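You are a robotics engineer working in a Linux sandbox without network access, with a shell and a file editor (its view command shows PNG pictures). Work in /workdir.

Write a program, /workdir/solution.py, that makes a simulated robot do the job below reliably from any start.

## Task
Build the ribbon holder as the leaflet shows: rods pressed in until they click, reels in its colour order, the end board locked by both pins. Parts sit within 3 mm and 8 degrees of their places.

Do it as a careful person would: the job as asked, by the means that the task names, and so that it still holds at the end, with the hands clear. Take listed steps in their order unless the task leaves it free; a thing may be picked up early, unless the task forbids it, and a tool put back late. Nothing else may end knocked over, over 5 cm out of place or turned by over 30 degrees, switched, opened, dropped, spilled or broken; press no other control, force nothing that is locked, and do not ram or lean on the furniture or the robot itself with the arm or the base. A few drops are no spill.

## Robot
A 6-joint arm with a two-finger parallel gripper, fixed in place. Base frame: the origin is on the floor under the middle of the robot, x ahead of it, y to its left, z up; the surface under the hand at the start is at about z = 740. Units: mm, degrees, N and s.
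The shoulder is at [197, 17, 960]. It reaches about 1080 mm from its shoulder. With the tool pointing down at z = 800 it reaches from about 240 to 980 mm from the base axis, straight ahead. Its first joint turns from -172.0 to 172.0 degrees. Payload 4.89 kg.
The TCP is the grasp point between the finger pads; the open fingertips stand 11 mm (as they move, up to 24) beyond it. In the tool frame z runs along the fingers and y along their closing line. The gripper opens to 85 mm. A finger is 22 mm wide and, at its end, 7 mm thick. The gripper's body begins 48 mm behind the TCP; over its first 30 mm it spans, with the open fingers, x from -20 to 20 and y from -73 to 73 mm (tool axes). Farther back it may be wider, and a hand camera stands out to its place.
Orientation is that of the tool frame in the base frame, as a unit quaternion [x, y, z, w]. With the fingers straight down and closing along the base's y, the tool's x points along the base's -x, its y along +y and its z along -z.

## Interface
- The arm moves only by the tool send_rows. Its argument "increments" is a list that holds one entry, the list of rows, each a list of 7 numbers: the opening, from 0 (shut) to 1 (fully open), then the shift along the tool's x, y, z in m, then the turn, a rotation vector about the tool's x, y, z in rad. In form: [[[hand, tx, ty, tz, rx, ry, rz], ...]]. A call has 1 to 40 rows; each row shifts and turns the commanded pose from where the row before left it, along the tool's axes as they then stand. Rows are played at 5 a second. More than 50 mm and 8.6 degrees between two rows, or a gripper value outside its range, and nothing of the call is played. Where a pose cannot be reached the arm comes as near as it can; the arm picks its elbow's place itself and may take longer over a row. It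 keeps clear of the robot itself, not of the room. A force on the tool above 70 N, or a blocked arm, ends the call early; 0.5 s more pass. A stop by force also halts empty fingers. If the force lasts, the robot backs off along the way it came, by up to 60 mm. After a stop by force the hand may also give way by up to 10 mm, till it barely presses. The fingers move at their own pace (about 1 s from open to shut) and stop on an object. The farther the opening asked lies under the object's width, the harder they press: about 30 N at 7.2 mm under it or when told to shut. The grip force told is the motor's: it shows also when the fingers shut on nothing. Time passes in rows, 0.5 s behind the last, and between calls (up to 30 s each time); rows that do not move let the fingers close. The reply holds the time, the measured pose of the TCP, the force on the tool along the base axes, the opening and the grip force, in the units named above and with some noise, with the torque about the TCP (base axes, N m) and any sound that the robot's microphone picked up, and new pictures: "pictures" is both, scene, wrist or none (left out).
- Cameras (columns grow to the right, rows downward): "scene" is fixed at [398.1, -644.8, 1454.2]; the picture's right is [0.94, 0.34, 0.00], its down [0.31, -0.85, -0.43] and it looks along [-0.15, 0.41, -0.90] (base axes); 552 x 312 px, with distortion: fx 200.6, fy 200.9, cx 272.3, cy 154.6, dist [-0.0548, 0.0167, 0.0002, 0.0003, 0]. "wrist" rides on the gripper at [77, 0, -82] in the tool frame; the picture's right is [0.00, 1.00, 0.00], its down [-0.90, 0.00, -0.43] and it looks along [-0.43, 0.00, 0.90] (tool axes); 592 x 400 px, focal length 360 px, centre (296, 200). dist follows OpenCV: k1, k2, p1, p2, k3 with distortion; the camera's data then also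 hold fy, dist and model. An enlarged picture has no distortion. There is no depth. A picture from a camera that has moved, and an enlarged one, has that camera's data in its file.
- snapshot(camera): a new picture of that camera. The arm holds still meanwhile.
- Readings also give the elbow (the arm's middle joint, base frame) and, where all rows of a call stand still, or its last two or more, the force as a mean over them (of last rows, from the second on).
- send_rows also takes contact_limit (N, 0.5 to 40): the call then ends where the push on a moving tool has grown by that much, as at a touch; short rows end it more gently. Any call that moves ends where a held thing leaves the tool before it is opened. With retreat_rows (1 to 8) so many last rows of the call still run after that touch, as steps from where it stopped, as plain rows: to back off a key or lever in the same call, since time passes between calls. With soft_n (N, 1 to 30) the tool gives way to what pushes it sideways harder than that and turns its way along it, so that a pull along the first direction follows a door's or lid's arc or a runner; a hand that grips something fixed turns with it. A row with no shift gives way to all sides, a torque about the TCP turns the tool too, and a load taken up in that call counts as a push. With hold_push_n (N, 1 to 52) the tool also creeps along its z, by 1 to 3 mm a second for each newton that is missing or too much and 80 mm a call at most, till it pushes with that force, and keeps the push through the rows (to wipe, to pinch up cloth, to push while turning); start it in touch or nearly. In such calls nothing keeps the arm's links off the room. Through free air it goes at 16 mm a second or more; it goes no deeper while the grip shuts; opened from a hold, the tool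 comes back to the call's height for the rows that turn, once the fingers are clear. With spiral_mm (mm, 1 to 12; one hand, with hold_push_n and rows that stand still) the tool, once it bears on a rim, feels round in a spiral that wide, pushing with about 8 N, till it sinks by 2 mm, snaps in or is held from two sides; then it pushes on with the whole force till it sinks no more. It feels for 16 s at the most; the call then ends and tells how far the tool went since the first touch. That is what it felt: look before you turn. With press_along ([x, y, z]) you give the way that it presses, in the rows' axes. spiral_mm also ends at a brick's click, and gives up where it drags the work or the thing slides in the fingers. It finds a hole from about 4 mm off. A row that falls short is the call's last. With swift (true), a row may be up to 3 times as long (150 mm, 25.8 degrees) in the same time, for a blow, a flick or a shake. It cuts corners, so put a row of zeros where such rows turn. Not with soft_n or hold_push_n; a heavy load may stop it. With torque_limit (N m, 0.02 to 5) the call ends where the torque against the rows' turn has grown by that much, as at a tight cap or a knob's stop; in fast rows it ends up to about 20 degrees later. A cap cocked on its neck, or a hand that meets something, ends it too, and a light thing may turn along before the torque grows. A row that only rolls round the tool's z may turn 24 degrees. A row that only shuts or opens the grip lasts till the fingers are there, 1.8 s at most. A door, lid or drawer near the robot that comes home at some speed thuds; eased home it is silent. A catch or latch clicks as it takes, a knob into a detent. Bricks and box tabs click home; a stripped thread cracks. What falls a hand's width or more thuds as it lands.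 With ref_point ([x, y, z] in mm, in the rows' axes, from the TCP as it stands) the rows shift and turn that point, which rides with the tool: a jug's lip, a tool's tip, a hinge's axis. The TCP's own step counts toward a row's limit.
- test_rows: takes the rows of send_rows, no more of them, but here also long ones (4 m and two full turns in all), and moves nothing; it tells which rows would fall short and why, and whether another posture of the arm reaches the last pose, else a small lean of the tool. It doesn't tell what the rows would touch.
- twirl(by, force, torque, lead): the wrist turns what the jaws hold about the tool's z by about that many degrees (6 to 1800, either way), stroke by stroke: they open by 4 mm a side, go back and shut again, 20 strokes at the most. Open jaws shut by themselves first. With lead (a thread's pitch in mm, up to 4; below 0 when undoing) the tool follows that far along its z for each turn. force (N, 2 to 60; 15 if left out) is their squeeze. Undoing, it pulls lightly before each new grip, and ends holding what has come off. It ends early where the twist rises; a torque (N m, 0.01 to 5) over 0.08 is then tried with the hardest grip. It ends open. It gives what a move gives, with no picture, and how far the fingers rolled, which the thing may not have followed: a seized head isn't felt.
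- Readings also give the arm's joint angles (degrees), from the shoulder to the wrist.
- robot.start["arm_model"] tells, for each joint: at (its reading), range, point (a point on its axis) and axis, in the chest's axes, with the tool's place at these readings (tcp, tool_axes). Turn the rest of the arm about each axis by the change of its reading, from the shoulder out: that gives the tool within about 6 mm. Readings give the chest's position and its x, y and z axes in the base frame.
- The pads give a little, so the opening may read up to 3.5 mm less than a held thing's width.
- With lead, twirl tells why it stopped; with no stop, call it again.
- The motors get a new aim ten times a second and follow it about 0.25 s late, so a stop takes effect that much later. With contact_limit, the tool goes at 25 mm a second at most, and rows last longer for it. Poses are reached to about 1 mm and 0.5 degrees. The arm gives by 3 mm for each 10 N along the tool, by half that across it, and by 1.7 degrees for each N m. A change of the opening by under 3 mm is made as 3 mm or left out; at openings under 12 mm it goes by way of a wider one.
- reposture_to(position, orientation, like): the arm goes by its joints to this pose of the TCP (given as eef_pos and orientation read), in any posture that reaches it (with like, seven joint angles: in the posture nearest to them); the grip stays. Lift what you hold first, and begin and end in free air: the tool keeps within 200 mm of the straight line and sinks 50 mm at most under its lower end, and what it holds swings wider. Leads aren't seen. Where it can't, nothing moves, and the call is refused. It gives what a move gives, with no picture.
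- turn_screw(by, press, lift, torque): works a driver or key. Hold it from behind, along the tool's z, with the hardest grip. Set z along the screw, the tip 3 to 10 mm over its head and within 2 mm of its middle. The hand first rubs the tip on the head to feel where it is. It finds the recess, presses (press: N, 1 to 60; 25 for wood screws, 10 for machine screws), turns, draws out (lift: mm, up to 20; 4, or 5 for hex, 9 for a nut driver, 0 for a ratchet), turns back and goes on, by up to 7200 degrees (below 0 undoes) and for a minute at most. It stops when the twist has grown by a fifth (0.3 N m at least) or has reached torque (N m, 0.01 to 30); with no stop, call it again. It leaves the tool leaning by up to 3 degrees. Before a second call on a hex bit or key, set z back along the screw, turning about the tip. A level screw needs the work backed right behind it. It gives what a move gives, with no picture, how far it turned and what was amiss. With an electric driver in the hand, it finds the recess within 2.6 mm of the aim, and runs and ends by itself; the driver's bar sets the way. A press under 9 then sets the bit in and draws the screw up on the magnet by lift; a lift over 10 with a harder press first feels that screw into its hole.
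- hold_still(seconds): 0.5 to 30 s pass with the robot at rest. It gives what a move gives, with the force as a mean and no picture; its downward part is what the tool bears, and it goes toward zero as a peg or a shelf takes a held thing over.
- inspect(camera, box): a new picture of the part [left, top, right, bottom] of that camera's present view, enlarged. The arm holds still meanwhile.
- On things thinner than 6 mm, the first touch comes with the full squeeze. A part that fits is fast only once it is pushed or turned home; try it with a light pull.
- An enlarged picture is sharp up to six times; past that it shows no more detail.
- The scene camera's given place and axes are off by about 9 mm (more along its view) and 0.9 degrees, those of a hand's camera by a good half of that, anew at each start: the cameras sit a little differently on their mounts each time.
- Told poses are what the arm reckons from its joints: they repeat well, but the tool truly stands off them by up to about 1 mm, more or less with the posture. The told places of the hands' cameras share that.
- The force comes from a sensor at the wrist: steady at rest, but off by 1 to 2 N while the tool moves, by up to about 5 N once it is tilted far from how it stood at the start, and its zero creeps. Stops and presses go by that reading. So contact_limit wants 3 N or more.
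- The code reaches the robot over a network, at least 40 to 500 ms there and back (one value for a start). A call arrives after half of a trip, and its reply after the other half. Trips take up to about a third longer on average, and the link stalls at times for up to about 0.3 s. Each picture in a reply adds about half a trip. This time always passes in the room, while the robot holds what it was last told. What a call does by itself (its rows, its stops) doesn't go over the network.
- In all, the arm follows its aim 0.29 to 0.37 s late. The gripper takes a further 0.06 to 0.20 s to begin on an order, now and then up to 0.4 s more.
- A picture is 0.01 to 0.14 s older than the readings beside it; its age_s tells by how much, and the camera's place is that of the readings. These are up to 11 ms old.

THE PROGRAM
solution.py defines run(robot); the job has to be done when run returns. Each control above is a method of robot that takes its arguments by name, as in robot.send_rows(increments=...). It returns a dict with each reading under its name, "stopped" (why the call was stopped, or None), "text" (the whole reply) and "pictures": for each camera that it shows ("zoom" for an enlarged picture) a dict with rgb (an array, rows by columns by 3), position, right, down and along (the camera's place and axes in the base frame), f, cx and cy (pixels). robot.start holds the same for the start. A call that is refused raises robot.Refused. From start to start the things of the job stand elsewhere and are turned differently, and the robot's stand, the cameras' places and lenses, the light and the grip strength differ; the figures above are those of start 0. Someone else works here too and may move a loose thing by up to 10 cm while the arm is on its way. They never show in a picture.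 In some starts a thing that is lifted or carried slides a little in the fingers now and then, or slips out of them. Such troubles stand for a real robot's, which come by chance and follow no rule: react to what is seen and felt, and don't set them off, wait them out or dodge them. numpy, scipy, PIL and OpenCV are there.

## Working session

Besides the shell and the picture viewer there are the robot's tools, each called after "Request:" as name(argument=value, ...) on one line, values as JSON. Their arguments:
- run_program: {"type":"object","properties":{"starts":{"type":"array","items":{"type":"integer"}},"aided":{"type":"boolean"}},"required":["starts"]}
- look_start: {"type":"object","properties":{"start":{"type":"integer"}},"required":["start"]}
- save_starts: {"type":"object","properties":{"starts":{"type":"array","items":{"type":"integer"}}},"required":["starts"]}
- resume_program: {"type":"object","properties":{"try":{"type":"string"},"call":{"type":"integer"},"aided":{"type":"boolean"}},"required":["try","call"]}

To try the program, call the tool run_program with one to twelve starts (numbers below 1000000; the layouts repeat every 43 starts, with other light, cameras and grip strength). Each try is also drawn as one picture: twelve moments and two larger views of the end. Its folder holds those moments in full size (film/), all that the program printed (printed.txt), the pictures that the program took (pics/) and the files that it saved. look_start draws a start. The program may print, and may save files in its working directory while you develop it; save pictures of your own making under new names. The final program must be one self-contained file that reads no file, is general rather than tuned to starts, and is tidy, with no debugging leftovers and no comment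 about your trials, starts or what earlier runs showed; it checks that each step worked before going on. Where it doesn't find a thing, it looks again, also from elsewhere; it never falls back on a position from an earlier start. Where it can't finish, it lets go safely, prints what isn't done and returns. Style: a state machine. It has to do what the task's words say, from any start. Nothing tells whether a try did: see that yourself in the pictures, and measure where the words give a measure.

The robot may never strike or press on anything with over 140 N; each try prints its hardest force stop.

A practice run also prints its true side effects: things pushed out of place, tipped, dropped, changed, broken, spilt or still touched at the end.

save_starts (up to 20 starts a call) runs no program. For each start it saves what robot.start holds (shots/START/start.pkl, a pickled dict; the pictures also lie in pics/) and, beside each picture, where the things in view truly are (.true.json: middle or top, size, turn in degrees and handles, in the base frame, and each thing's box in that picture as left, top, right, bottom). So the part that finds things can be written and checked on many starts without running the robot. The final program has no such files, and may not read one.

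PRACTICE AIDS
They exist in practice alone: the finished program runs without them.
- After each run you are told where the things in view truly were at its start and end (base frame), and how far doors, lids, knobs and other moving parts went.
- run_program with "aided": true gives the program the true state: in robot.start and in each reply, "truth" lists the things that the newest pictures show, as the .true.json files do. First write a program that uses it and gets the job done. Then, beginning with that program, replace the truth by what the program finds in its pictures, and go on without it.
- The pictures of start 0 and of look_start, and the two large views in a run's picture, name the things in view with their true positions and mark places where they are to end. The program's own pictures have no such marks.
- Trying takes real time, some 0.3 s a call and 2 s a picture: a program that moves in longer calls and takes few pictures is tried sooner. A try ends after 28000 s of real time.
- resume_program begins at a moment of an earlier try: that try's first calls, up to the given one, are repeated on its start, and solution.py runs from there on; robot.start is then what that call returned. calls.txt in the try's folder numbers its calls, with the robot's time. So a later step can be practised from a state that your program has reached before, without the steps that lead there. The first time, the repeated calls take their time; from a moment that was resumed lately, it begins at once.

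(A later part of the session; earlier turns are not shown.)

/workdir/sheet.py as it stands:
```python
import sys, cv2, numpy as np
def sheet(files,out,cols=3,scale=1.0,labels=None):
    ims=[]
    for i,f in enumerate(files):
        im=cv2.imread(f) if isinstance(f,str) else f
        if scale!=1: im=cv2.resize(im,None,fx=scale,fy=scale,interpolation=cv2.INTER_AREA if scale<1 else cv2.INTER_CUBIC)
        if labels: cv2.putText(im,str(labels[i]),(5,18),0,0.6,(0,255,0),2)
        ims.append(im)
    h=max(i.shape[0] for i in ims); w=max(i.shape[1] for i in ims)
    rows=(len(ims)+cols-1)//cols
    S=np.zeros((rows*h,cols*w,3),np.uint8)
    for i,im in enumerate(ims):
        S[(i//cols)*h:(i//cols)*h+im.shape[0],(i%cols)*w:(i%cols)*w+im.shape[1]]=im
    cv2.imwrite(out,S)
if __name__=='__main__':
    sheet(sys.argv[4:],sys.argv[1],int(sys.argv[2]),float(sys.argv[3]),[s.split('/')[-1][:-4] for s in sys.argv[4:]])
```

```bash
cd /workdir && sed -n 271,520p src/h_job.py; cat tmp/tail.py tmp/drop.py
```

```text
            spot, yaw = step.views.pop(0)
            shot = self.look_at(spot, 360, yaw + np.array([0, -40, 40, -90, 90, 180]))
            sightings = room.sightings(shot, [shot], step.shape, True) if shot else []
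            for share, pose in sorted(sightings, key=lambda found: -found[0]):
                if share > 0.4 and room.has_room(step.shape, pose) and step.follow(pose.p):
                    return self.next_step
        return self.finish

    def approach(self):
        """Goes to just above the part and looks again, till the hand stands right."""
        arm, thing = self.arm, self.thing
        refused = []
        for pose, grasp in chain(self.mounting_grasps(thing.pose), self.shifting_grasps(thing.pose)):
            tool, arm.opening = pose * grasp.tool, grasp.wide
            if len(refused) < 90 and not any(tool.near(other, 25, 6) for other in refused):
                leeway = [rise(tool, height).shifted(6 * np.r_[way, 0]) for height in (0, 30, 60) for way in COMPASS[::6]]
                poses = self.route(rise(tool, 48), leeway)
                if poses is not None:
                    break
                refused.append(tool)
        else:
            return self.finish
        thing.pose, self.grasp = pose, grasp
        for _ in range(3):
            arm.glide(poses, 1, "wrist")
            if not self.still_there(self.shot()):
                break
            above = rise(thing.pose * grasp.tool, 48)
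            if above.near(arm.pose, 5, 20):
                return self.take
            if not above.near(arm.pose, 25, 20):
                return self.next_step
            poses = arm.steps(arm.aim, above, 10)
        self.step.failed.append(tool)
        return self.next_step

    def take(self):
        arm, step, thing, grasp = self.arm, self.step, self.thing, self.grasp
        tool = thing.pose * grasp.tool
        arm.move(rise(tool, 42))
        if arm.feel(tool, 5) or arm.pose.gap(tool)[0] < 2.5:
            arm.grip(0)
            if abs(arm.width - grasp.on) < 3.5:
                self.room.loose.remove(thing)
                self.held, arm.held_width = grasp.tool.inv().shifted(arm.pose.local(tool.p) * (1, 0, 1)), arm.width
                self.jams, step.searched, step.views = 0, [], None
                if arm.feel(rise(arm.aim, 22), 20):
                    return self.carry if grasp.mounts else self.put_down
                arm.move(tool)
                self.held = None
                self.room.loose.insert(0, thing)
            arm.grip(grasp.wide)
        step.failed.append(tool)
        arm.move(rise(arm.pose, 42))
        return self.next_step

    def put_down(self):
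        """Sets the held part down on bare table, to take it anew."""
        arm, thing = self.arm, self.thing
        for place in self.places():
            poses = self.route((place * self.held.inv()).shifted(50 * UP))
            if poses is not None:
                arm.glide(poses, 1, "wrist")
                self.measure(self.shot())
                tool = place * self.held.inv()
                arm.trim(tool.shifted(20 * UP))
                arm.feel(tool.shifted(-8 * UP), 4, 1.5)
                self.release(0.5)
                thing.pose, thing.trust, self.step.failed = place, 2.0, []
                self.room.loose.insert(0, thing)
                return self.next_step
        return self.finish

    def release(self, lift=0.0):
        """Takes the load off the held part, opens the fingers a little and draws them away."""
        arm = self.arm
        arm.move(arm.pose.shifted(lift * UP))
        self.thing.pose, self.thing.shots, self.held = arm.pose * self.held, [], None
        arm.grip(self.grasp.off)
        arm.move(arm.aim * Pose((0, 0, -45)), pace=10)

    # ------------------------------------------------------------ states: mounting it

    def tool_at(self, shift):
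        """The tool pose that has the held part at that shift from its place."""
        return self.site * self.mounting.shifted(np.array(shift, float)) * self.held.inv()

    def off_place(self):
        """The held part's present shift from its place."""
        return self.site.local((self.arm.pose * self.held).p) - self.mounting.p

    def measure(self, shot):
        """Finds in one shot how the part lies in the fingers, and the holder behind it. Returns whether it could."""
        shape, tool = self.thing.shape, shot.tool
        share, pose = find_in_hand(shot, shape, tool * self.held)
        if share < 0.35:
            return False
        self.held = tool.inv() * pose
        others = [thing.body for thing in self.room.mounted] + [shape.at(pose)]
        guess = Guess(self.room.holder, (0.7, 0.7, 0.5), (0.05, 0.05, 0.15))
        self.site = fit_edges([shot], HOLDER, guess, (4, 3, 2), others)
        return True

    def carry(self):
        """Brings the part before its place and measures it there, till the two agree."""
        shape, self.site = self.step.shape, self.room.holder
        for _ in range(3):
            self.mounting = self.mounting_for(self.held, 1.2) or self.mounting_for(self.held, 0.0)
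            if self.mounting is None:
                break
            outside, entry = way_in(shape, self.mounting)
            self.go(self.tool_at(outside), "wrist")
            if not self.measure(self.shot()):
                break
            if self.tool_at(outside).near(self.arm.pose, 4, 3):
                self.arm.trim(self.tool_at(entry))
                return getattr(self, "fit_" + shape.kind)
        return self.put_down

    def fit_rod(self):
        arm = self.arm
        arm.feel(self.tool_at((6, 0, 0)), 11, 3)
        if self.off_place()[0] > 10:
            return self.back_off
        self.step.clicked = "snap" in arm.heard
        arm.feel(self.tool_at((-9, 0, 0)), 24, 3)
        self.step.clicked |= "snap" in arm.heard
        return self.let_go

    def slide_on(self, height, limit):
        """Slides the held part along the rods to its place, giving way where they push it aside."""
        arm, free = self.arm, self.arm.force
        for _ in range(5):
            arrived = arm.feel(self.tool_at((0, 0, height)), limit, 4)
            aside = (arm.force - free) @ self.site.R * (0, 1, 1)
            if arrived or self.off_place()[0] < 2 or np.linalg.norm(aside) < 1.5:
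                break
            self.site = self.site.shifted(self.site.R @ unit(aside))
            arm.move(self.tool_at((self.off_place()[0], 0, height)))
        return self.back_off if self.off_place()[0] > 5 else self.let_go

    def fit_reel(self):
        return self.slide_on(0, 8)

    def fit_board(self):
        """Stands the board on the plate and grips it anew, which sets it level, then slides it over the rods."""
        arm = self.arm
        ahead = way_in(BOARD, self.mounting)[1][0]
        if arm.feel(self.tool_at((ahead, 0, -7)), 4, 1):
            return self.back_off
        arm.grip(OPENINGS["board"][0] + 5)
        arm.grip(0)
        arm.held_width = arm.width
        self.held = arm.pose.inv() * self.site * self.mounting.shifted(self.off_place() * (1, 1, 0))
        arm.trim(self.tool_at((ahead, 0, 0.4)))
        return self.slide_on(0.4, 10)

    def fit_pin(self):
        arm = self.arm
        arm.feel(self.tool_at((0, 0, -5)), 8, 1.5)
        return self.back_off if self.off_place()[2] > 5 else self.let_go

    def back_off(self):
        """The part did not go in: draws it out again, to measure it again or to take it anew."""
        self.jams += 1
        entry = way_in(self.step.shape, self.mounting)[1]
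        self.arm.feel(self.tool_at(self.off_place() * (1 + self.step.inward) - self.step.inward * np.abs(entry)), 20)
        return self.carry if self.jams < 3 and self.step.shape is not ROD else self.put_down

    def let_go(self):
        self.release()
        return self.check

    def check(self):
        """Looks whether the part is in its place, and how far it stands out of it."""
        room, step = self.room, self.step
        for yaws in ((0, -30, 30), (-60, 60, -90)):
            shot = self.look_at(room.holder.at(step.place.p), 215, yaws)
            proud = None if shot is None else room.stands_proud(step, shot)
            if proud is not None:
                break
        else:
            step.follow(self.thing.pose.p)
            return self.next_step
        self.proud = proud
        if proud > SLACK[step.shape.kind] or (step.shape is ROD and not step.clicked and not step.pressed):
            return self.press
        self.thing.pose, step.done = room.holder * step.place, True
        room.mounted.append(self.thing)
        return self.next_step

    def press(self):
        """Pushes the part the rest of its way with the shut fingers."""
        arm, step = self.arm, self.step
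        step.tries += 1
        if step.tries > MOST_TRIES:
            return self.finish
        arm.grip(0)
        home, inward = self.room.holder * pusher(step), self.room.holder.R @ step.inward
        before = home.shifted(-(self.proud + 8) * inward)
        self.go(before.shifted(45 * UP))
        arm.feel(before, 5)
        force, beyond = (38, 13) if step.shape is ROD else (10, 1)
        arm.feel(home.shifted(beyond * inward), force, 3)
        step.clicked, step.pressed = step.clicked or "snap" in arm.heard, True
        arm.move(before, before.shifted(45 * UP))
        return self.check

    # ------------------------------------------------------------ states: trouble, and the end

    def after_slip(self):
        """The part has left the fingers: it may have stayed on its way in, else it lies near."""
        arm, thing = self.arm, self.thing
        thing.pose, thing.shots, self.held = arm.pose * self.held, [], None
        arm.feel(arm.aim.shifted(45 * UP), 15)
        arm.grip(self.grasp.wide)
        off = self.room.holder.local(thing.pose.p) - self.step.place.p
        if np.linalg.norm(off) < np.linalg.norm(way_in(thing.shape, self.step.place)[1]):
            return self.check
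        self.step.follow(thing.pose.p)
        return self.next_step

    def after_bump(self):
        """A move has failed: rises clear and tries the step again."""
        self.bumps += 1
        if self.room is None or self.step is None or self.bumps > 6:
            return self.finish if self.bumps < 10 else self.report
        self.arm.feel(self.arm.aim.shifted(40 * UP), 15)
        if self.held is None:
            return self.next_step
        return self.carry if self.bumps % 2 and self.grasp.mounts else self.put_down

    def finish(self):
        """Leaves nothing in the hand and lifts it clear."""
        arm = self.arm
        if self.held is not None:
            arm.held_width = None
            arm.feel(Pose((*arm.aim.p[:2], TABLE_Z + 10), arm.aim.R), 4, 3)
            self.release(0.5)
        arm.feel(Pose((*arm.aim.p[:2], max(arm.aim.p[2], TABLE_Z + 200)), arm.aim.R), 10)
        return self.report

    def report(self):
        missing = [step.name for step in self.steps if not step.done]
        print("Not done: " + ", ".join(missing) if missing else "The ribbon holder is built.")
        return None


def run(robot):
    Job(robot).run()


# ---- development only
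import pickle, time, re
np.set_printoptions(suppress=True, linewidth=200, precision=1)
_LOG = []; _out = open('trace.txt', 'w')
def say(*a):
    print(*a, file=_out, flush=True)
_run = run
def run(robot):
    job = Job(robot); now = {'state': ''}
    def traced(name):
        f = getattr(Job, name)
        def g(self):
            now['state'] = name; t0 = time.process_time()
            say(f"[{self.arm.reply['time_s']:.0f}s c{calls[0]}] {name} {self.step.name if self.step else ''}")
            try:
                return f(self)
            except Exception as e:
                say('   EXC', type(e).__name__, self.arm.stopped, self.arm.heard); raise
        g.__name__ = name
        setattr(Job, name, g)
    calls = [0]
    for n in ('send_rows', 'test_rows', 'snapshot', 'inspect', 'hold_still'):
        def wrapped(f=getattr(robot, n), n=n, **k):
            calls[0] += 1
            r = f(**k)
            if n == 'send_rows' and (r.get('stopped') or 'heard' in r['text'] or 'contact_limit' in k or 'hold_push_n' in k):
                H = job.room.holder if job.room else Pose()
                say('     rows', len(k['increments'][0]), 'lim', k.get('contact_limit'), 'tcp', H.local(r['eef_pos']), 'off', None if job.held is None or job.mounting is None or job.site is None else job.site.local((Pose(r['eef_pos'], Rotation.from_quat(r['orientation']).as_matrix()) * job.held).p) - job.mounting.p, 'F', np.array(r['ft_force']) @ H.R, 'w', r['gripper_width'], (r.get('stopped') or '')[:70], [l for l in r['text'].splitlines() if l.startswith(('heard', 'spiral', 'felt'))])
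            if n == 'test_rows' and r.get('would fall short'):
                say('     refused', str(r.get('would fall short'))[:150], 'of', len(k['increments'][0]))
            return r
        setattr(robot, n, wrapped)
    import inspect as _i
    for name, f in list(vars(Job).items()):
        if callable(f) and len(_i.signature(f).parameters) == 1 and name not in ('run', 'shot', 'hand', 'grasps', '__init__', 'off_place', 'release', 'places', 'still_there'):
            traced(name)
    _shot = Job.shot
    def shot(self):
        r = self.arm.reply; p = dict(r['pictures']['wrist']); p['rgb'] = cv2.imencode('.png', p['rgb'])[1]
        room = self.room
        _LOG.append(dict(tag=now['state'], step=self.step.name if self.step else '', pic=p, eef=r['eef_pos'], quat=r['orientation'], width=r['gripper_width'], truth=r.get('truth'), call=calls[0],
                         mount=(self.lens.mount.p, self.lens.mount.R), balance=self.lens.balance, held=None if self.held is None else (self.held.p, self.held.R),
                         holder=room and (room.holder.p, room.holder.R), things=room and [(t.shape.kind, t.shape.colour, t.pose.p, t.pose.R, t in room.mounted) for t in room.loose + room.mounted]))
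        return _shot(self)
    Job.shot = shot
    def truth_near(p, kind):
        ts = [t for t in job.arm.reply.get('truth') or [] if kind in t['name'].split() and 'rest' not in t['name'] and 'cradle' not in t['name']]
        if not ts: return ''
        t = min(ts, key=lambda t: np.linalg.norm(np.array(t['centre']) - p))
        return f"true-est {(np.array(t['centre']) - p) @ job.room.holder.R} tilt {t['tilt']}"
    _confirm = Room.confirm
    def confirm(self, thing, shot):
        b = thing.pose; ok = _confirm(self, thing, shot)
        say('     confirm', ok, thing.shape.kind, self.holder.local(thing.pose.p), 'moved', np.round(b.gap(thing.pose), 1), 'axis', (thing.pose.R[:, 0] @ self.holder.R * 57.3), truth_near(thing.pose.p, thing.shape.kind))
        return ok
    Room.confirm = confirm
    _discover = Room.discover
    def discover(self, shape, shots, fallen=False):
        t = _discover(self, shape, shots, fallen)
        say('     discover', shape.kind, shape.colour, t and (self.holder.local(t.pose.p), len(t.shots), (t.pose.R[:, 0] @ self.holder.R * 57.3)), truth_near(t.pose.p, shape.kind) if t and fallen else '')
        return t
    Room.discover = discover
    _nr = Room.note_rest
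    def nr(self, board, shots):
        _nr(self, board, shots)
        say('     rest', self.rest and (self.holder.local(self.rest.p), round(wrap(heading(self.rest.R[:, 0]) - heading(self.holder.R[:, 0])))), [(self.rest.local(t.pose.p), len(t.shots)) for t in self.loose if t.shape is ROD])
    Room.note_rest = nr
    _fih = globals()['find_in_hand']
    def fih(*a):
        r = _fih(*a); now['share'] = r[0]; return r
    globals()['find_in_hand'] = fih
    _take = Job.take
    def take(self):
        g = self.grasp; t = self.thing.pose * g.tool
        say('     grasp', 'mounts' if g.mounts else 'NOTE pinch', g.on, g.wide, 'tcp', self.room.holder.local(t.p), 'z', t.R[:, 2] @ self.room.holder.R * 10, 'y', t.R[:, 1] @ self.room.holder.R * 10)
        return _take(self)
    Job.take = take
    _measure = Job.measure
    def measure(self, shot):
        b = self.held; r = _measure(self, shot)
        say('     measure', np.round(now['share'], 2), 'shift', self.held.p - b.p, 'turn', np.degrees(rotvec_of(self.held.R @ b.R.T)), 'holder', self.room.holder.local((self.site or self.room.holder).at((100, 0, 30))) - (100, 0, 30), 'w', self.arm.width, truth_near((shot.tool * self.held).p, self.thing.shape.kind))
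        return r
    Job.measure = measure
    _sp = Room.stands_proud
    def sp(self, step, shot):
        r = _sp(self, step, shot)
        say('     proud', r if r is None else round(r, 1), truth_near(self.holder.at(step.place.p), step.shape.kind))
        return r
    Room.stands_proud = sp
    try:
        job.run()
    finally:
        pickle.dump(_LOG, open('log.pkl', 'wb'))
        say('cpu', time.process_time())

# ---- development only: drops parts on purpose
_ONLY, _DROPS = ONLY_, DROPS_
_QUICK = QUICK_
_rng = np.random.default_rng()
_count, _want = {}, {}
_next = Job.next_step
def next_step(self):
    for s in self.steps:
        if not any(w in s.name.split() for w in _ONLY):
            s.done = True
    return _next(self)
Job.next_step = next_step
_finish = Job.finish
def finish(self):
    if self.step is not None and self.held is None and not self.step.done:
        say('   NOTE gave up', self.step.name); print('gave up', self.step.name)
        self.step.done = True
        return self.next_step
    return _finish(self)
Job.finish = finish
_go = Job.go
def go(self, goal, pictures="none"):
    name = self.step.name if self.step else ''
    if name not in _want:
        n = max([n for w, n in _DROPS.items() if w in name.split()] + [0])
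        _want[name] = int(n) + (_rng.random() < n % 1)
    if self.held is None or pictures != "wrist" or _count.get(name, 0) >= _want[name]:
        return _go(self, goal, pictures)
    poses = self.route(goal)
    if poses is None:
        raise NoWay()
    _count[name] = _count.get(name, 0) + 1
    arm = self.arm
    k = int(_rng.integers(0, max(len(poses) - 2, 1)))
    if k > 30:
        arm.glide(poses[:k - 20]); poses = poses[k - 20:]; k = 20
    batch = poses[:k + 4]
    rows = arm.rows(batch)
    for row in rows[0][k:]:
        row[0] = min(1.0, (arm.width + 25) / 85)
    arm.read(arm.robot.send_rows(increments=rows, pictures="none"))
    arm.aim, arm.held_width = arm.pose, None
    say('   NOTE DROP', name, 'row', k, 'of', len(poses), self.room.holder.local((arm.pose * self.held).p), arm.heard)
    raise Slipped()
Job.go = go
```

```bash
cd /workdir && cat tmp/dev.py tmp/ds.py tmp/e3.py; grep -n "end board" -A4 runs/025_start29/trace.txt | head -80
```

```text
import sys,pickle,time,glob,json; sys.path.insert(0,'/workdir')
src=''.join(open(f).read() for f in sorted(glob.glob('/workdir/src/[a-y]_*.py')))
exec(compile(src,'all','exec'))
from sheet import sheet
def load(run,lens=None,via_tool=False):
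    lens=lens or Lens(); out=[]
    for l in pickle.load(open(f'/workdir/runs/{run}/log.pkl','rb')):
        p=dict(l['pic']); p['rgb']=cv2.imdecode(p['rgb'],1)
        s=Shot(p,Pose(l['eef'],Rotation.from_quat(l['quat']).as_matrix()),l['width'],lens)
        if via_tool: s.told=Pose((s.tool*CAMERA).p,s.told.R)
        s.raw=p['rgb']; s.tag=l['tag']; s.truth=l['truth']; s.log=l; out.append(s)
    return out,lens
def draw(s,items,im=None):
    im=s.raw[...,::-1].copy() if im is None else im
    for shape,pose,*col in items:
        _,px,_,ol=visible_edges(s,shape,pose)
        for p,o in zip(px,ol): cv2.circle(im,tuple((p*4).round().astype(int).tolist()),3,col[0] if col else (0,255,0) if o else (255,255,0),-1,cv2.LINE_AA,2)
    return im
RUNS=[0,2,4,6,8,9,11,14,22,28,29,36]
import os
def calibrated(n):
    sh,lens=load(f'010_start{n}')
    f=f'/workdir/tmp/cal{n}.pkl'
    if os.path.exists(f):
        a,b,c,d=pickle.load(open(f,'rb')); lens.mount=Pose(a,b); H=Pose(c,d)
    else:
        H=[h for h in (find_holder(s) for s in sh if s.tag=='find') if h is not None][0]
        H.p[2]=740
        H=fit_edges([s for s in sh if s.tag in('cal','work')],HOLDER,Guess(H,(15,15,4),(.1,.1,3)),(16,12,9,6,4,3,2,2),lens=lens)
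        pickle.dump((lens.mount.p,lens.mount.R,H.p,H.R),open(f,'wb'))
    things={}
    for s in sh:
        for t in s.truth or []: things[t['name'],tuple(t['centre'])]=t
    return sh,lens,H,list(things.values())
WID=dict((c,w) for c,w,_,_ in REELS)
SH={c:reel_shape(c,w) for c,w in WID.items()}
def true_item(t):
    n=t['name']; c=np.array(t['centre'],float)
    if 'ribbon reel' in n: return SH[n.split()[0]],Pose(c,rot_z(t['yaw']+98))
    if n=='locking pin': return PIN,Pose(c,rot_y(-90))
    if n=='holder rod': return ROD,Pose(c,rot_z(t['yaw']+180))
    if n=='end board': return BOARD,Pose(c,rot_z(t['yaw']))
    return None,None
def crop(s,items,centre,half=55,Z=4,count=120):
    c=s.project(centre).round().astype(int); x0,y0=np.clip(c-half,0,s.size-2*half)
    im=cv2.resize(s.raw[y0:y0+2*half,x0:x0+2*half,::-1],None,fx=Z,fy=Z,interpolation=cv2.INTER_CUBIC)
    for shape,pose in items:
        _,px,nr,ol=visible_edges(s,shape,pose,count=count)
        for p,o in zip(px,ol): cv2.circle(im,tuple((((p-(x0,y0))+0.5)*Z-0.5).round().astype(int).tolist()),1,(0,255,0) if o else (255,255,0),-1)
    return im
def load2(run):
    out=[]
    for l in pickle.load(open(f'/workdir/runs/{run}/log.pkl','rb')):
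        p=dict(l['pic']); p['rgb']=cv2.imdecode(p['rgb'],1)
        out.append((l,p))
    lens=Lens(); lens.mount=Pose(*out[-1][0]['mount']); lens.balance=out[-1][0]['balance']
    shots=[]
    for l,p in out:
        s=Shot(p,Pose(l['eef'],Rotation.from_quat(l['quat']).as_matrix()),l['width'],lens)
        s.raw=p['rgb']; s.tag=l['tag']; s.step=l['step']; s.truth=l['truth']; s.log=l
        s.held=l['held'] and Pose(*l['held']); s.H=l['holder'] and Pose(*l['holder'])
        s.things=[(shape_of(k,c),Pose(p_,R),m) for k,c,p_,R,m in l['things'] or []]
        shots.append(s)
    return shots
def shape_of(kind,colour=None):
    return {'rod':ROD,'pin':PIN,'board':BOARD}.get(kind) or SH[colour]
def step_shape(name):
    return shape_of(name.split()[1],name.split()[0])
def draw2(s,items,Z=1.5):
    im=cv2.resize(s.raw[...,::-1],None,fx=Z,fy=Z,interpolation=cv2.INTER_CUBIC)
    for shape,pose,*col in items:
        _,px,nr,ol=visible_edges(s,shape,pose)
        for p,o in zip(px,ol): cv2.circle(im,tuple((((p+0.5)*Z-0.5)*4).round().astype(int).tolist()),4,col[0] if col else (0,255,0) if o else (255,255,0),-1,cv2.LINE_AA,2)
    return im
np.set_printoptions(suppress=True,linewidth=170,precision=1)
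# cases: for each run and step with a search, the shots of that search and the truth of the loose part
exec(open('/workdir/tmp/dev.py').read())
def true_name(step): 
    a,b=step.split(); return {'rod':'holder rod','pin':'locking pin','board':'end board'}.get(b) or a+' ribbon reel'
def cases(runs):
    out=[]
    for run in runs:
        S=load2(run); i=0
        while i<len(S):
            if S[i].tag=='search' and S[i-1].tag!='search':
                j=i
                while j<len(S) and S[j].tag in('search','locate','approach') and S[j].step==S[i].step: j+=1
                shots=S[i:j]; name=true_name(S[i].step); shape=step_shape(S[i].step)
                known=[p.p for sh,p,m in S[i].things if sh is shape]
                ts={tuple(t['centre']):t for s in shots for t in s.truth or [] if t['name']==name and all(np.linalg.norm(np.array(t['centre'])-k)>12 for k in known)}
                out.append(dict(run=run,step=S[i].step,shape=shape,shots=shots,truth=list(ts.values()),all=S))
                i=j
            else: i+=1
    return out
def runs_of(*ps): return [d.split('/')[-1] for p in ps for d in sorted(glob.glob(f'/workdir/runs/{p}*'))]
src_=open('/workdir/tmp/e1.py').read(); exec(src_[:src_.index('for run in runs_of')])
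class Rb:
    class Refused(Exception): pass
    def __init__(s,n): s.start=pickle.load(open(f'/workdir/shots/{n}/start.pkl','rb'))
for run in runs_of(*sys.argv[2:]):
  for c in cases([run]):
    if c['shape'].kind not in kinds: continue
    shots=[s for s in c['shots'] if s.tag=='search'][:3]
    room=room_of(shots[0],c)
    th=room.discover(c['shape'],shots,True)
    if not th: print(run,c['step'],'not found'); continue
    job=Job(Rb(int(run.split('start')[1])%43)); job.room=room; job.thing=th; job.step=[s for s in job.steps if s.name==c['step']][0]
    t0=time.process_time()
    r=next(chain(job.mounting_grasps(th.pose),job.shifting_grasps(th.pose)),None)
    msg=f"{run} {c['step']} at {room.holder.local(th.pose.p)} up {th.pose.R[2]*10} {time.process_time()-t0:.1f}s"
    if r is None: print(msg,'NO GRASP',flush=True); continue
    pose,g=r; t=pose*g.tool; msg+=f" {'mount' if g.mounts else 'pinch'} {g.on:.0f}/{g.wide:.0f} z {t.R[:,2]@room.holder.R*10}"
    if not g.mounts:
        room.loose.remove(th); job.grasp=g; job.held=g.tool.inv(); job.arm.pose=t
        pl=next((p for p in job.places() if job.arm_fits(p*g.tool)),None)
        if pl is None: msg+=' NO PLACE'
        else:
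            th.pose=pl; room.loose.append(th); r=next(chain(job.mounting_grasps(th.pose),job.shifting_grasps(th.pose)),None)
            msg+=f" -> {room.holder.local(pl.p)} up {pl.R[2].round(1)} then {r and r[1].mounts}"
    print(msg,flush=True)
138:[344s c160] locate end board
139-     confirm True board [ 415.3 -104.2   50.5] moved [0.2 0.6] axis [-57.2  -2.4   0.3] true-est [-0.7  0.3  1. ] tilt 0
140:[348s c162] approach end board
141-     confirm True board [ 414.5 -103.6   50.6] moved [1.  0.3] axis [-57.2  -2.4  -0. ] true-est [ 0.1 -0.4  0.9] tilt 0
142-     grasp mounts 12 30 tcp [ 414.5 -103.8   92.1] z [  0.   0. -10.] y [10.   0.4  0. ]
143:[356s c164] take end board
144-     rows 10 lim 5 tcp [ 414.4 -103.4   91.8] off None F [ 0.  -0.4  0.3] w 30.4  []
145-     rows 6 lim 20 tcp [ 414.4 -103.6  113.6] off [401.5 -66.3  20.3] F [ 0.6 -0.4 -1.4] w 12.0  []
146:[364s c168] carry end board
147:   NOTE DROP end board row 20 of 38 [227.1 -21.7 112.9] 
148-   EXC Slipped None 
149:[375s c171] after_slip end board
150-     rows 10 lim 15 tcp [228.  -21.1 199.4] off None F [ 0.4 -0.2 -0.6] w 0.0  []
151:[380s c173] next_step end board
152:[380s c173] search end board
153-     discover board white (array([242.4,  22.7,   5.7]), 3, array([-0.2, -0.1, 57.3])) true-est [-1.  -0.8  1.2] tilt 90
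154:[393s c179] next_step end board
155:[393s c179] locate end board
156-     confirm True board [242.5  22.2   6.6] moved [1.1 0.3] axis [-0.1  0.2 57.3] true-est [-1.  -0.2  0.2] tilt 90
157:[399s c181] approach end board
158:[399s c181] finish end board
159:   NOTE gave up end board
160:[399s c181] next_step end board
161-[399s c181] locate far pin
162-     confirm True pin [187.8  77.8  22.3] moved [1.1 0.3] axis [ 0.1 -0.5 57.3] true-est [-0.4 -0.  -0.3] tilt 0
163-[402s c183] approach far pin
164-     confirm True pin [186.8  77.9  22.3] moved [1.  0.5] axis [-0.3 -0.2 57.3] true-est [ 0.5 -0.1 -0.4] tilt 0
```

```bash
cd /workdir && grep -n "end board" -A8 runs/028_start30/trace.txt | cut -c1-260 | head -150; cat odd.py
```

```text
67:[103s c78] locate end board
68-     refused row 8, 9, 10 (row 8: the arm would meet the robot's body; short by 7.0 mm and 1.0 degrees; no clear posture reaches the last pose from here; it does w of 10
69-     refused row 10, 11, 12 (row 10: the arm would meet the robot's body; short by 10.0 mm and 1.0 degrees; no clear posture reaches the last pose from here; it do of 14
70-     refused row 18, 19, 20 (row 18: the arm would meet the robot's body; short by 23.0 mm and 0.0 degrees; no clear posture reaches the last pose from here; it do of 20
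71-     refused row 7, 8, 9, 10, 11 (row 7: the arm would meet the robot's body; short by 13.0 mm and 2.0 degrees; no clear posture reaches the last pose from here) of 11
72-     refused row 9, 10, 11, 12, 13, 15 (row 9: the arm would meet the robot's body; short by 13.0 mm and 2.0 degrees; no clear posture reaches the last pose from h of 15
73-     refused row 16, 17, 18, 19, 20 (row 16: the arm would meet the robot's body; short by 19.0 mm and 0.0 degrees; no clear posture reaches the last pose from her of 20
74-     confirm True board [450.3 -44.5  50.7] moved [1.1 0.2] axis [57.1 -4.9 -0.1] true-est [-0.  -0.6 -0. ] tilt 0
75:[107s c86] approach end board
76-     refused row 11, 12, 13, 14, 15, 16, 17, 18, 19, 20, 21, 22, 23, 24, 25, 26, 27, 28, 29, 30, 31, 32, 33, 34, 35, 36, 37, 38, 39, 40 (row 11: the arm would meet of 40
77-     refused row 11, 12, 13, 14, 15, 16, 17, 18, 19, 20, 21, 22, 23, 24, 25, 26, 27, 28, 29, 30, 31, 32, 33, 34, 35, 36, 37, 38, 39, 40 (row 11: the arm would meet of 40
78-     refused row 32, 33, 34, 35, 36, 37, 38, 39, 40 (row 32: the arm would meet the robot's body; short by 4.0 mm and 4.0 degrees; no clear posture reaches the las of 40
79-     refused row 6, 7, 9 (row 6: the arm would meet the robot's body; short by 4.0 mm and 4.0 degrees; no clear posture reaches the last pose from here; it does wi of 19
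80-     refused row 6, 7, 11 (row 6: the arm would meet the robot's body; short by 3.0 mm and 5.0 degrees; no clear posture reaches the last pose from here; it does w of 21
81-     refused row 25, 26, 32 (row 25: the arm would meet the robot's body; short by 12.0 mm and 0.0 degrees; no clear posture reaches the last pose from here; it do of 38
82-     refused row 11, 12, 13, 14, 15, 16, 17, 18, 19, 20, 21, 22, 23, 24, 25, 26, 27, 28, 29, 30, 31, 32, 33, 34, 35, 36, 37, 38, 39, 40 (row 11: the arm would meet of 40
83-     refused row 10, 11, 12, 13, 14, 15, 16, 17, 18, 19, 20, 21, 22, 23, 24, 25, 26, 27, 28, 29, 30, 31, 32, 33, 34, 35, 36, 37, 38, 39, 40 (row 10: the arm would  of 40
--
87:[110s c97] take end board
88-     rows 10 lim 5 tcp [450.9 -40.8  93.3] off None F [ 0.1 -0.1  0.7] w 30.4  []
89-     rows 6 lim 20 tcp [450.8 -40.9 115.4] off [395.7  -7.1  20.5] F [-0.   0.2 -0.6] w 12.1  []
90:[118s c101] carry end board
91-     measure 0.76 shift [-5.  -0.4 14.3] turn [ 0.2 -8.8  0.2] holder [-0.5 -0.6 -0.3] w 11.7 true-est [ 0.4  0.1 -3.7] tilt 4
92-     measure 0.78 shift [ 0.1 -0.2  1. ] turn [ 0.2 -0.3  0.3] holder [-0.2 -0.5 -0.5] w 11.7 true-est [ 0.8  0.  -2.7] tilt 5
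93:[133s c108] fit_board end board
94-     rows 15 lim 4 tcp [137.7 -10.6 111. ] off [26.7  0.7  4.1] F [-0.3 -0.1 -0.9] w 11.7 stopped in row 6: the force on the tool changed by as much as was aske []
95-     rows 8 lim 10 tcp [111.5 -11.8 111.2] off [ 0.5 -0.5  0.2] F [ 0.5 -1.2 -0.4] w 0.0 stopped in row 8: the held thing left the tool; the commanded pose is  []
96-   EXC Slipped stopped in row 8: the held thing left the tool; the commanded pose is now the measured one 
97:[143s c115] after_slip end board
98-     rows 10 lim 15 tcp [111.4 -11.9 155.4] off None F [-0.1 -0.8 -0.7] w 0.0  []
99:[148s c117] check end board
100-     proud None true-est [21.5 -3.6  0.2] tilt 14
101-     proud None true-est [21.5 -3.6  0.2] tilt 14
102:[154s c121] next_step end board
103:[154s c121] search end board
104-     discover board white (array([132.7,  -3.1,  50. ]), 3, array([ 54. , -13.1,  13.9])) true-est [-0.2 -0.5  0.1] tilt 14
105:[165s c127] next_step end board
106:[165s c127] locate end board
107-     confirm True board [132.7  -3.1  50.1] moved [0.1 0.2] axis [ 54.  -13.2  13.7] true-est [-0.2 -0.5  0. ] tilt 14
108:[170s c129] approach end board
109-     confirm True board [132.6  -3.   49.8] moved [0.4 0.4] axis [-54.  13. -14.] true-est [-0.1 -0.6  0.4] tilt 14
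110-     grasp mounts 12 30 tcp [122.8  -0.5  90. ] z [ 2.4 -0.6 -9.7] y [ 9.4 -2.3  2.4]
111:[175s c131] take end board
112-     rows 10 lim 5 tcp [122.4  -0.5  89.6] off None F [-0.4 -0.1  0.6] w 29.9  []
113-     rows 6 lim 20 tcp [119.3  -2.  103.9] off [18.7 -4.  14.3] F [  4.6  -6.4 -14.9] w 12.1  []
114:[182s c135] carry end board
115-     rows 30 lim None tcp [169.9  -0.  150.7] off [57.6 -0.7 59.3] F [-0.6 -0.3 -0.5] w 0.0 stopped in row 23: the held thing left the tool; the commanded pose is []
116-   EXC Slipped stopped in row 23: the held thing left the tool; the commanded pose is now the measured one 
117:[188s c137] after_slip end board
118-     rows 10 lim 15 tcp [170.   -0.  195.4] off None F [ 0.5 -0.5 -0.2] w 0.0  []
119:[192s c139] next_step end board
120:[192s c139] search end board
121-     discover board white (array([234.8, -87.7,  22.2]), 3, array([-10.8,  -0.8,  56.3])) true-est [-0.8 -0.4  0.8] tilt 85
122:[203s c145] next_step end board
123:[203s c145] locate end board
124-     confirm True board [234.5 -87.8  22.4] moved [0.4 0.4] axis [-11.2  -0.5  56.2] true-est [-0.4 -0.3  0.6] tilt 85
125:[209s c147] approach end board
126-     confirm True board [234.2 -88.1  22.6] moved [0.4 0.2] axis [-11.3  -0.6  56.2] true-est [-0.2 -0.   0.4] tilt 85
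127-     grasp NOTE pinch 72 85 tcp [243.6 -81.9  29.5] z [-5.8 -4.1 -7.1] y [ 5.  -8.6  0.9]
128:[212s c149] take end board
129-     rows 10 lim 5 tcp [242.9 -82.   30. ] off None F [-0.1 -0.1  1. ] w 85.1  []
130-     rows 6 lim 20 tcp [242.5 -80.3  51.4] off [122.8 -86.2  -6.2] F [ 0.4 -0.7 -1.1] w 71.9  []
131:[220s c153] put_down end board
132-     measure 0.74 shift [-0.5 -0.5  0.6] turn [ 0.3 -0.2 -0.6] holder [ 0.  0. -0.] w 71.9 true-est [-0.  -0.6  0.3] tilt 90
133-     rows 20 lim 4 tcp [ 186.2 -156.4   90.8] off [  79.5 -160.1   28.4] F [-0.6  0.2  1. ] w 71.9 stopped in row 16: the force on the tool changed by as much as was ask []
134:[239s c162] next_step end board
135:[239s c162] locate end board
136-     confirm True board [ 190.8 -159.4   77.9] moved [0.9 0.2] axis [-40.4  40.6   0.2] true-est [ 0.  -0.5  0.2] tilt 90
137:[242s c164] approach end board
138-     confirm True board [ 192.9 -156.7   78.3] moved [3.4 3. ] axis [ 42.4 -38.5   0.1] true-est [-3.1 -2.1 -0.2] tilt 90
139-     grasp mounts 12 30 tcp [ 169.9 -182.1   95.6] z [ 4.8  5.2 -7.1] y [-7.4  6.7 -0. ]
140:[245s c166] take end board
141-     rows 10 lim 5 tcp [ 169.8 -182.1   95.3] off None F [-0.  -1.2 -0.4] w 29.9  []
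142-     rows 6 lim 20 tcp [ 169.9 -181.9  117.5] off [  81.9 -156.5   50.5] F [-0.9 -0.4 -1.9] w 12.1  []
143:[253s c170] carry end board
144-     measure 0.86 shift [ 1.9 -0.4 -0. ] turn [ 0.  -0.3  0.2] holder [-0.1 -0.7 -0.3] w 12.1 true-est [-0.2 -0.6  2.2] tilt 0
145:[267s c176] fit_board end board
146-     rows 15 lim 4 tcp [137.5 -18.9  81.1] off [26.3  0.4 -1.4] F [-0.1 -0.5 -0.6] w 12.1 stopped in row 11: the force on the tool changed by as much as was ask []
147-     rows 8 lim 10 tcp [110.4 -18.7  81.2] off [-0.8  0.6  0.2] F [ 1.  -0.6 -1.2] w 12.1  []
148:[279s c183] let_go end board
149:[283s c186] check end board
150-     proud -0.2 true-est [-0.5 -0.5  0.2] tilt 0
151:[287s c188] next_step end board
152-[287s c188] finish 
153-     rows 7 lim 10 tcp [117.1  -0.4 200.7] off None F [-0.2 -0.1 -1. ] w 19.6  []
154-[289s c189] report 
155-cpu 17.140316388
import sys,re,glob
import numpy as np
def nums(s): return [float(x) for x in re.findall(r'-?\d+\.?\d*(?:e-?\d+)?',s)]
for d in sorted(sum((glob.glob(f'/workdir/runs/{a}*') for a in sys.argv[1:]),[]),key=lambda d:(d.split('/')[-1][:3],int(d.split('start')[-1]))):
    try: L=open(d+'/trace.txt').read().splitlines()
    except FileNotFoundError: continue
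    print('==',d.split('/')[-1], L[-1][:12], L[-2][:30]); state=''
    for l in L:
        if l.startswith('['):
            state=l
            if re.search(r'\] (search|back_off|put_down|press|after_\w+|shove|upend\w*) ',l): print('  ',l)
        elif 'confirm False' in l or 'EXC' in l or 'proud None' in l or ('discover' in l and (l.strip().endswith('None') and 'survey' in state or not 'survey' in state and not l.strip().endswith('None'))) or 'thud' in l or 'NOTE' in l: print('  ',state[:40],'|',l.strip()[:170])
        elif 'measure' in l:
            n=nums(l.split('measure')[1])
            te=nums(l.split('true-est')[1])[:3] if 'true-est' in l else [0]
            if n[0]<0.5 or max(map(abs,n[1:4]))>3 or max(map(abs,n[4:7]))>3 or max(map(abs,te))>2.6: print('  ',state[:40],'|',l.strip()[:170])
        elif 'confirm True' in l and 'true-est' in l and 'approach' in state:
            te=nums(l.split('true-est')[1])[:3]
            if max(map(abs,te))>2.5: print('  ',state[:40],'|',l.strip()[:170])
```

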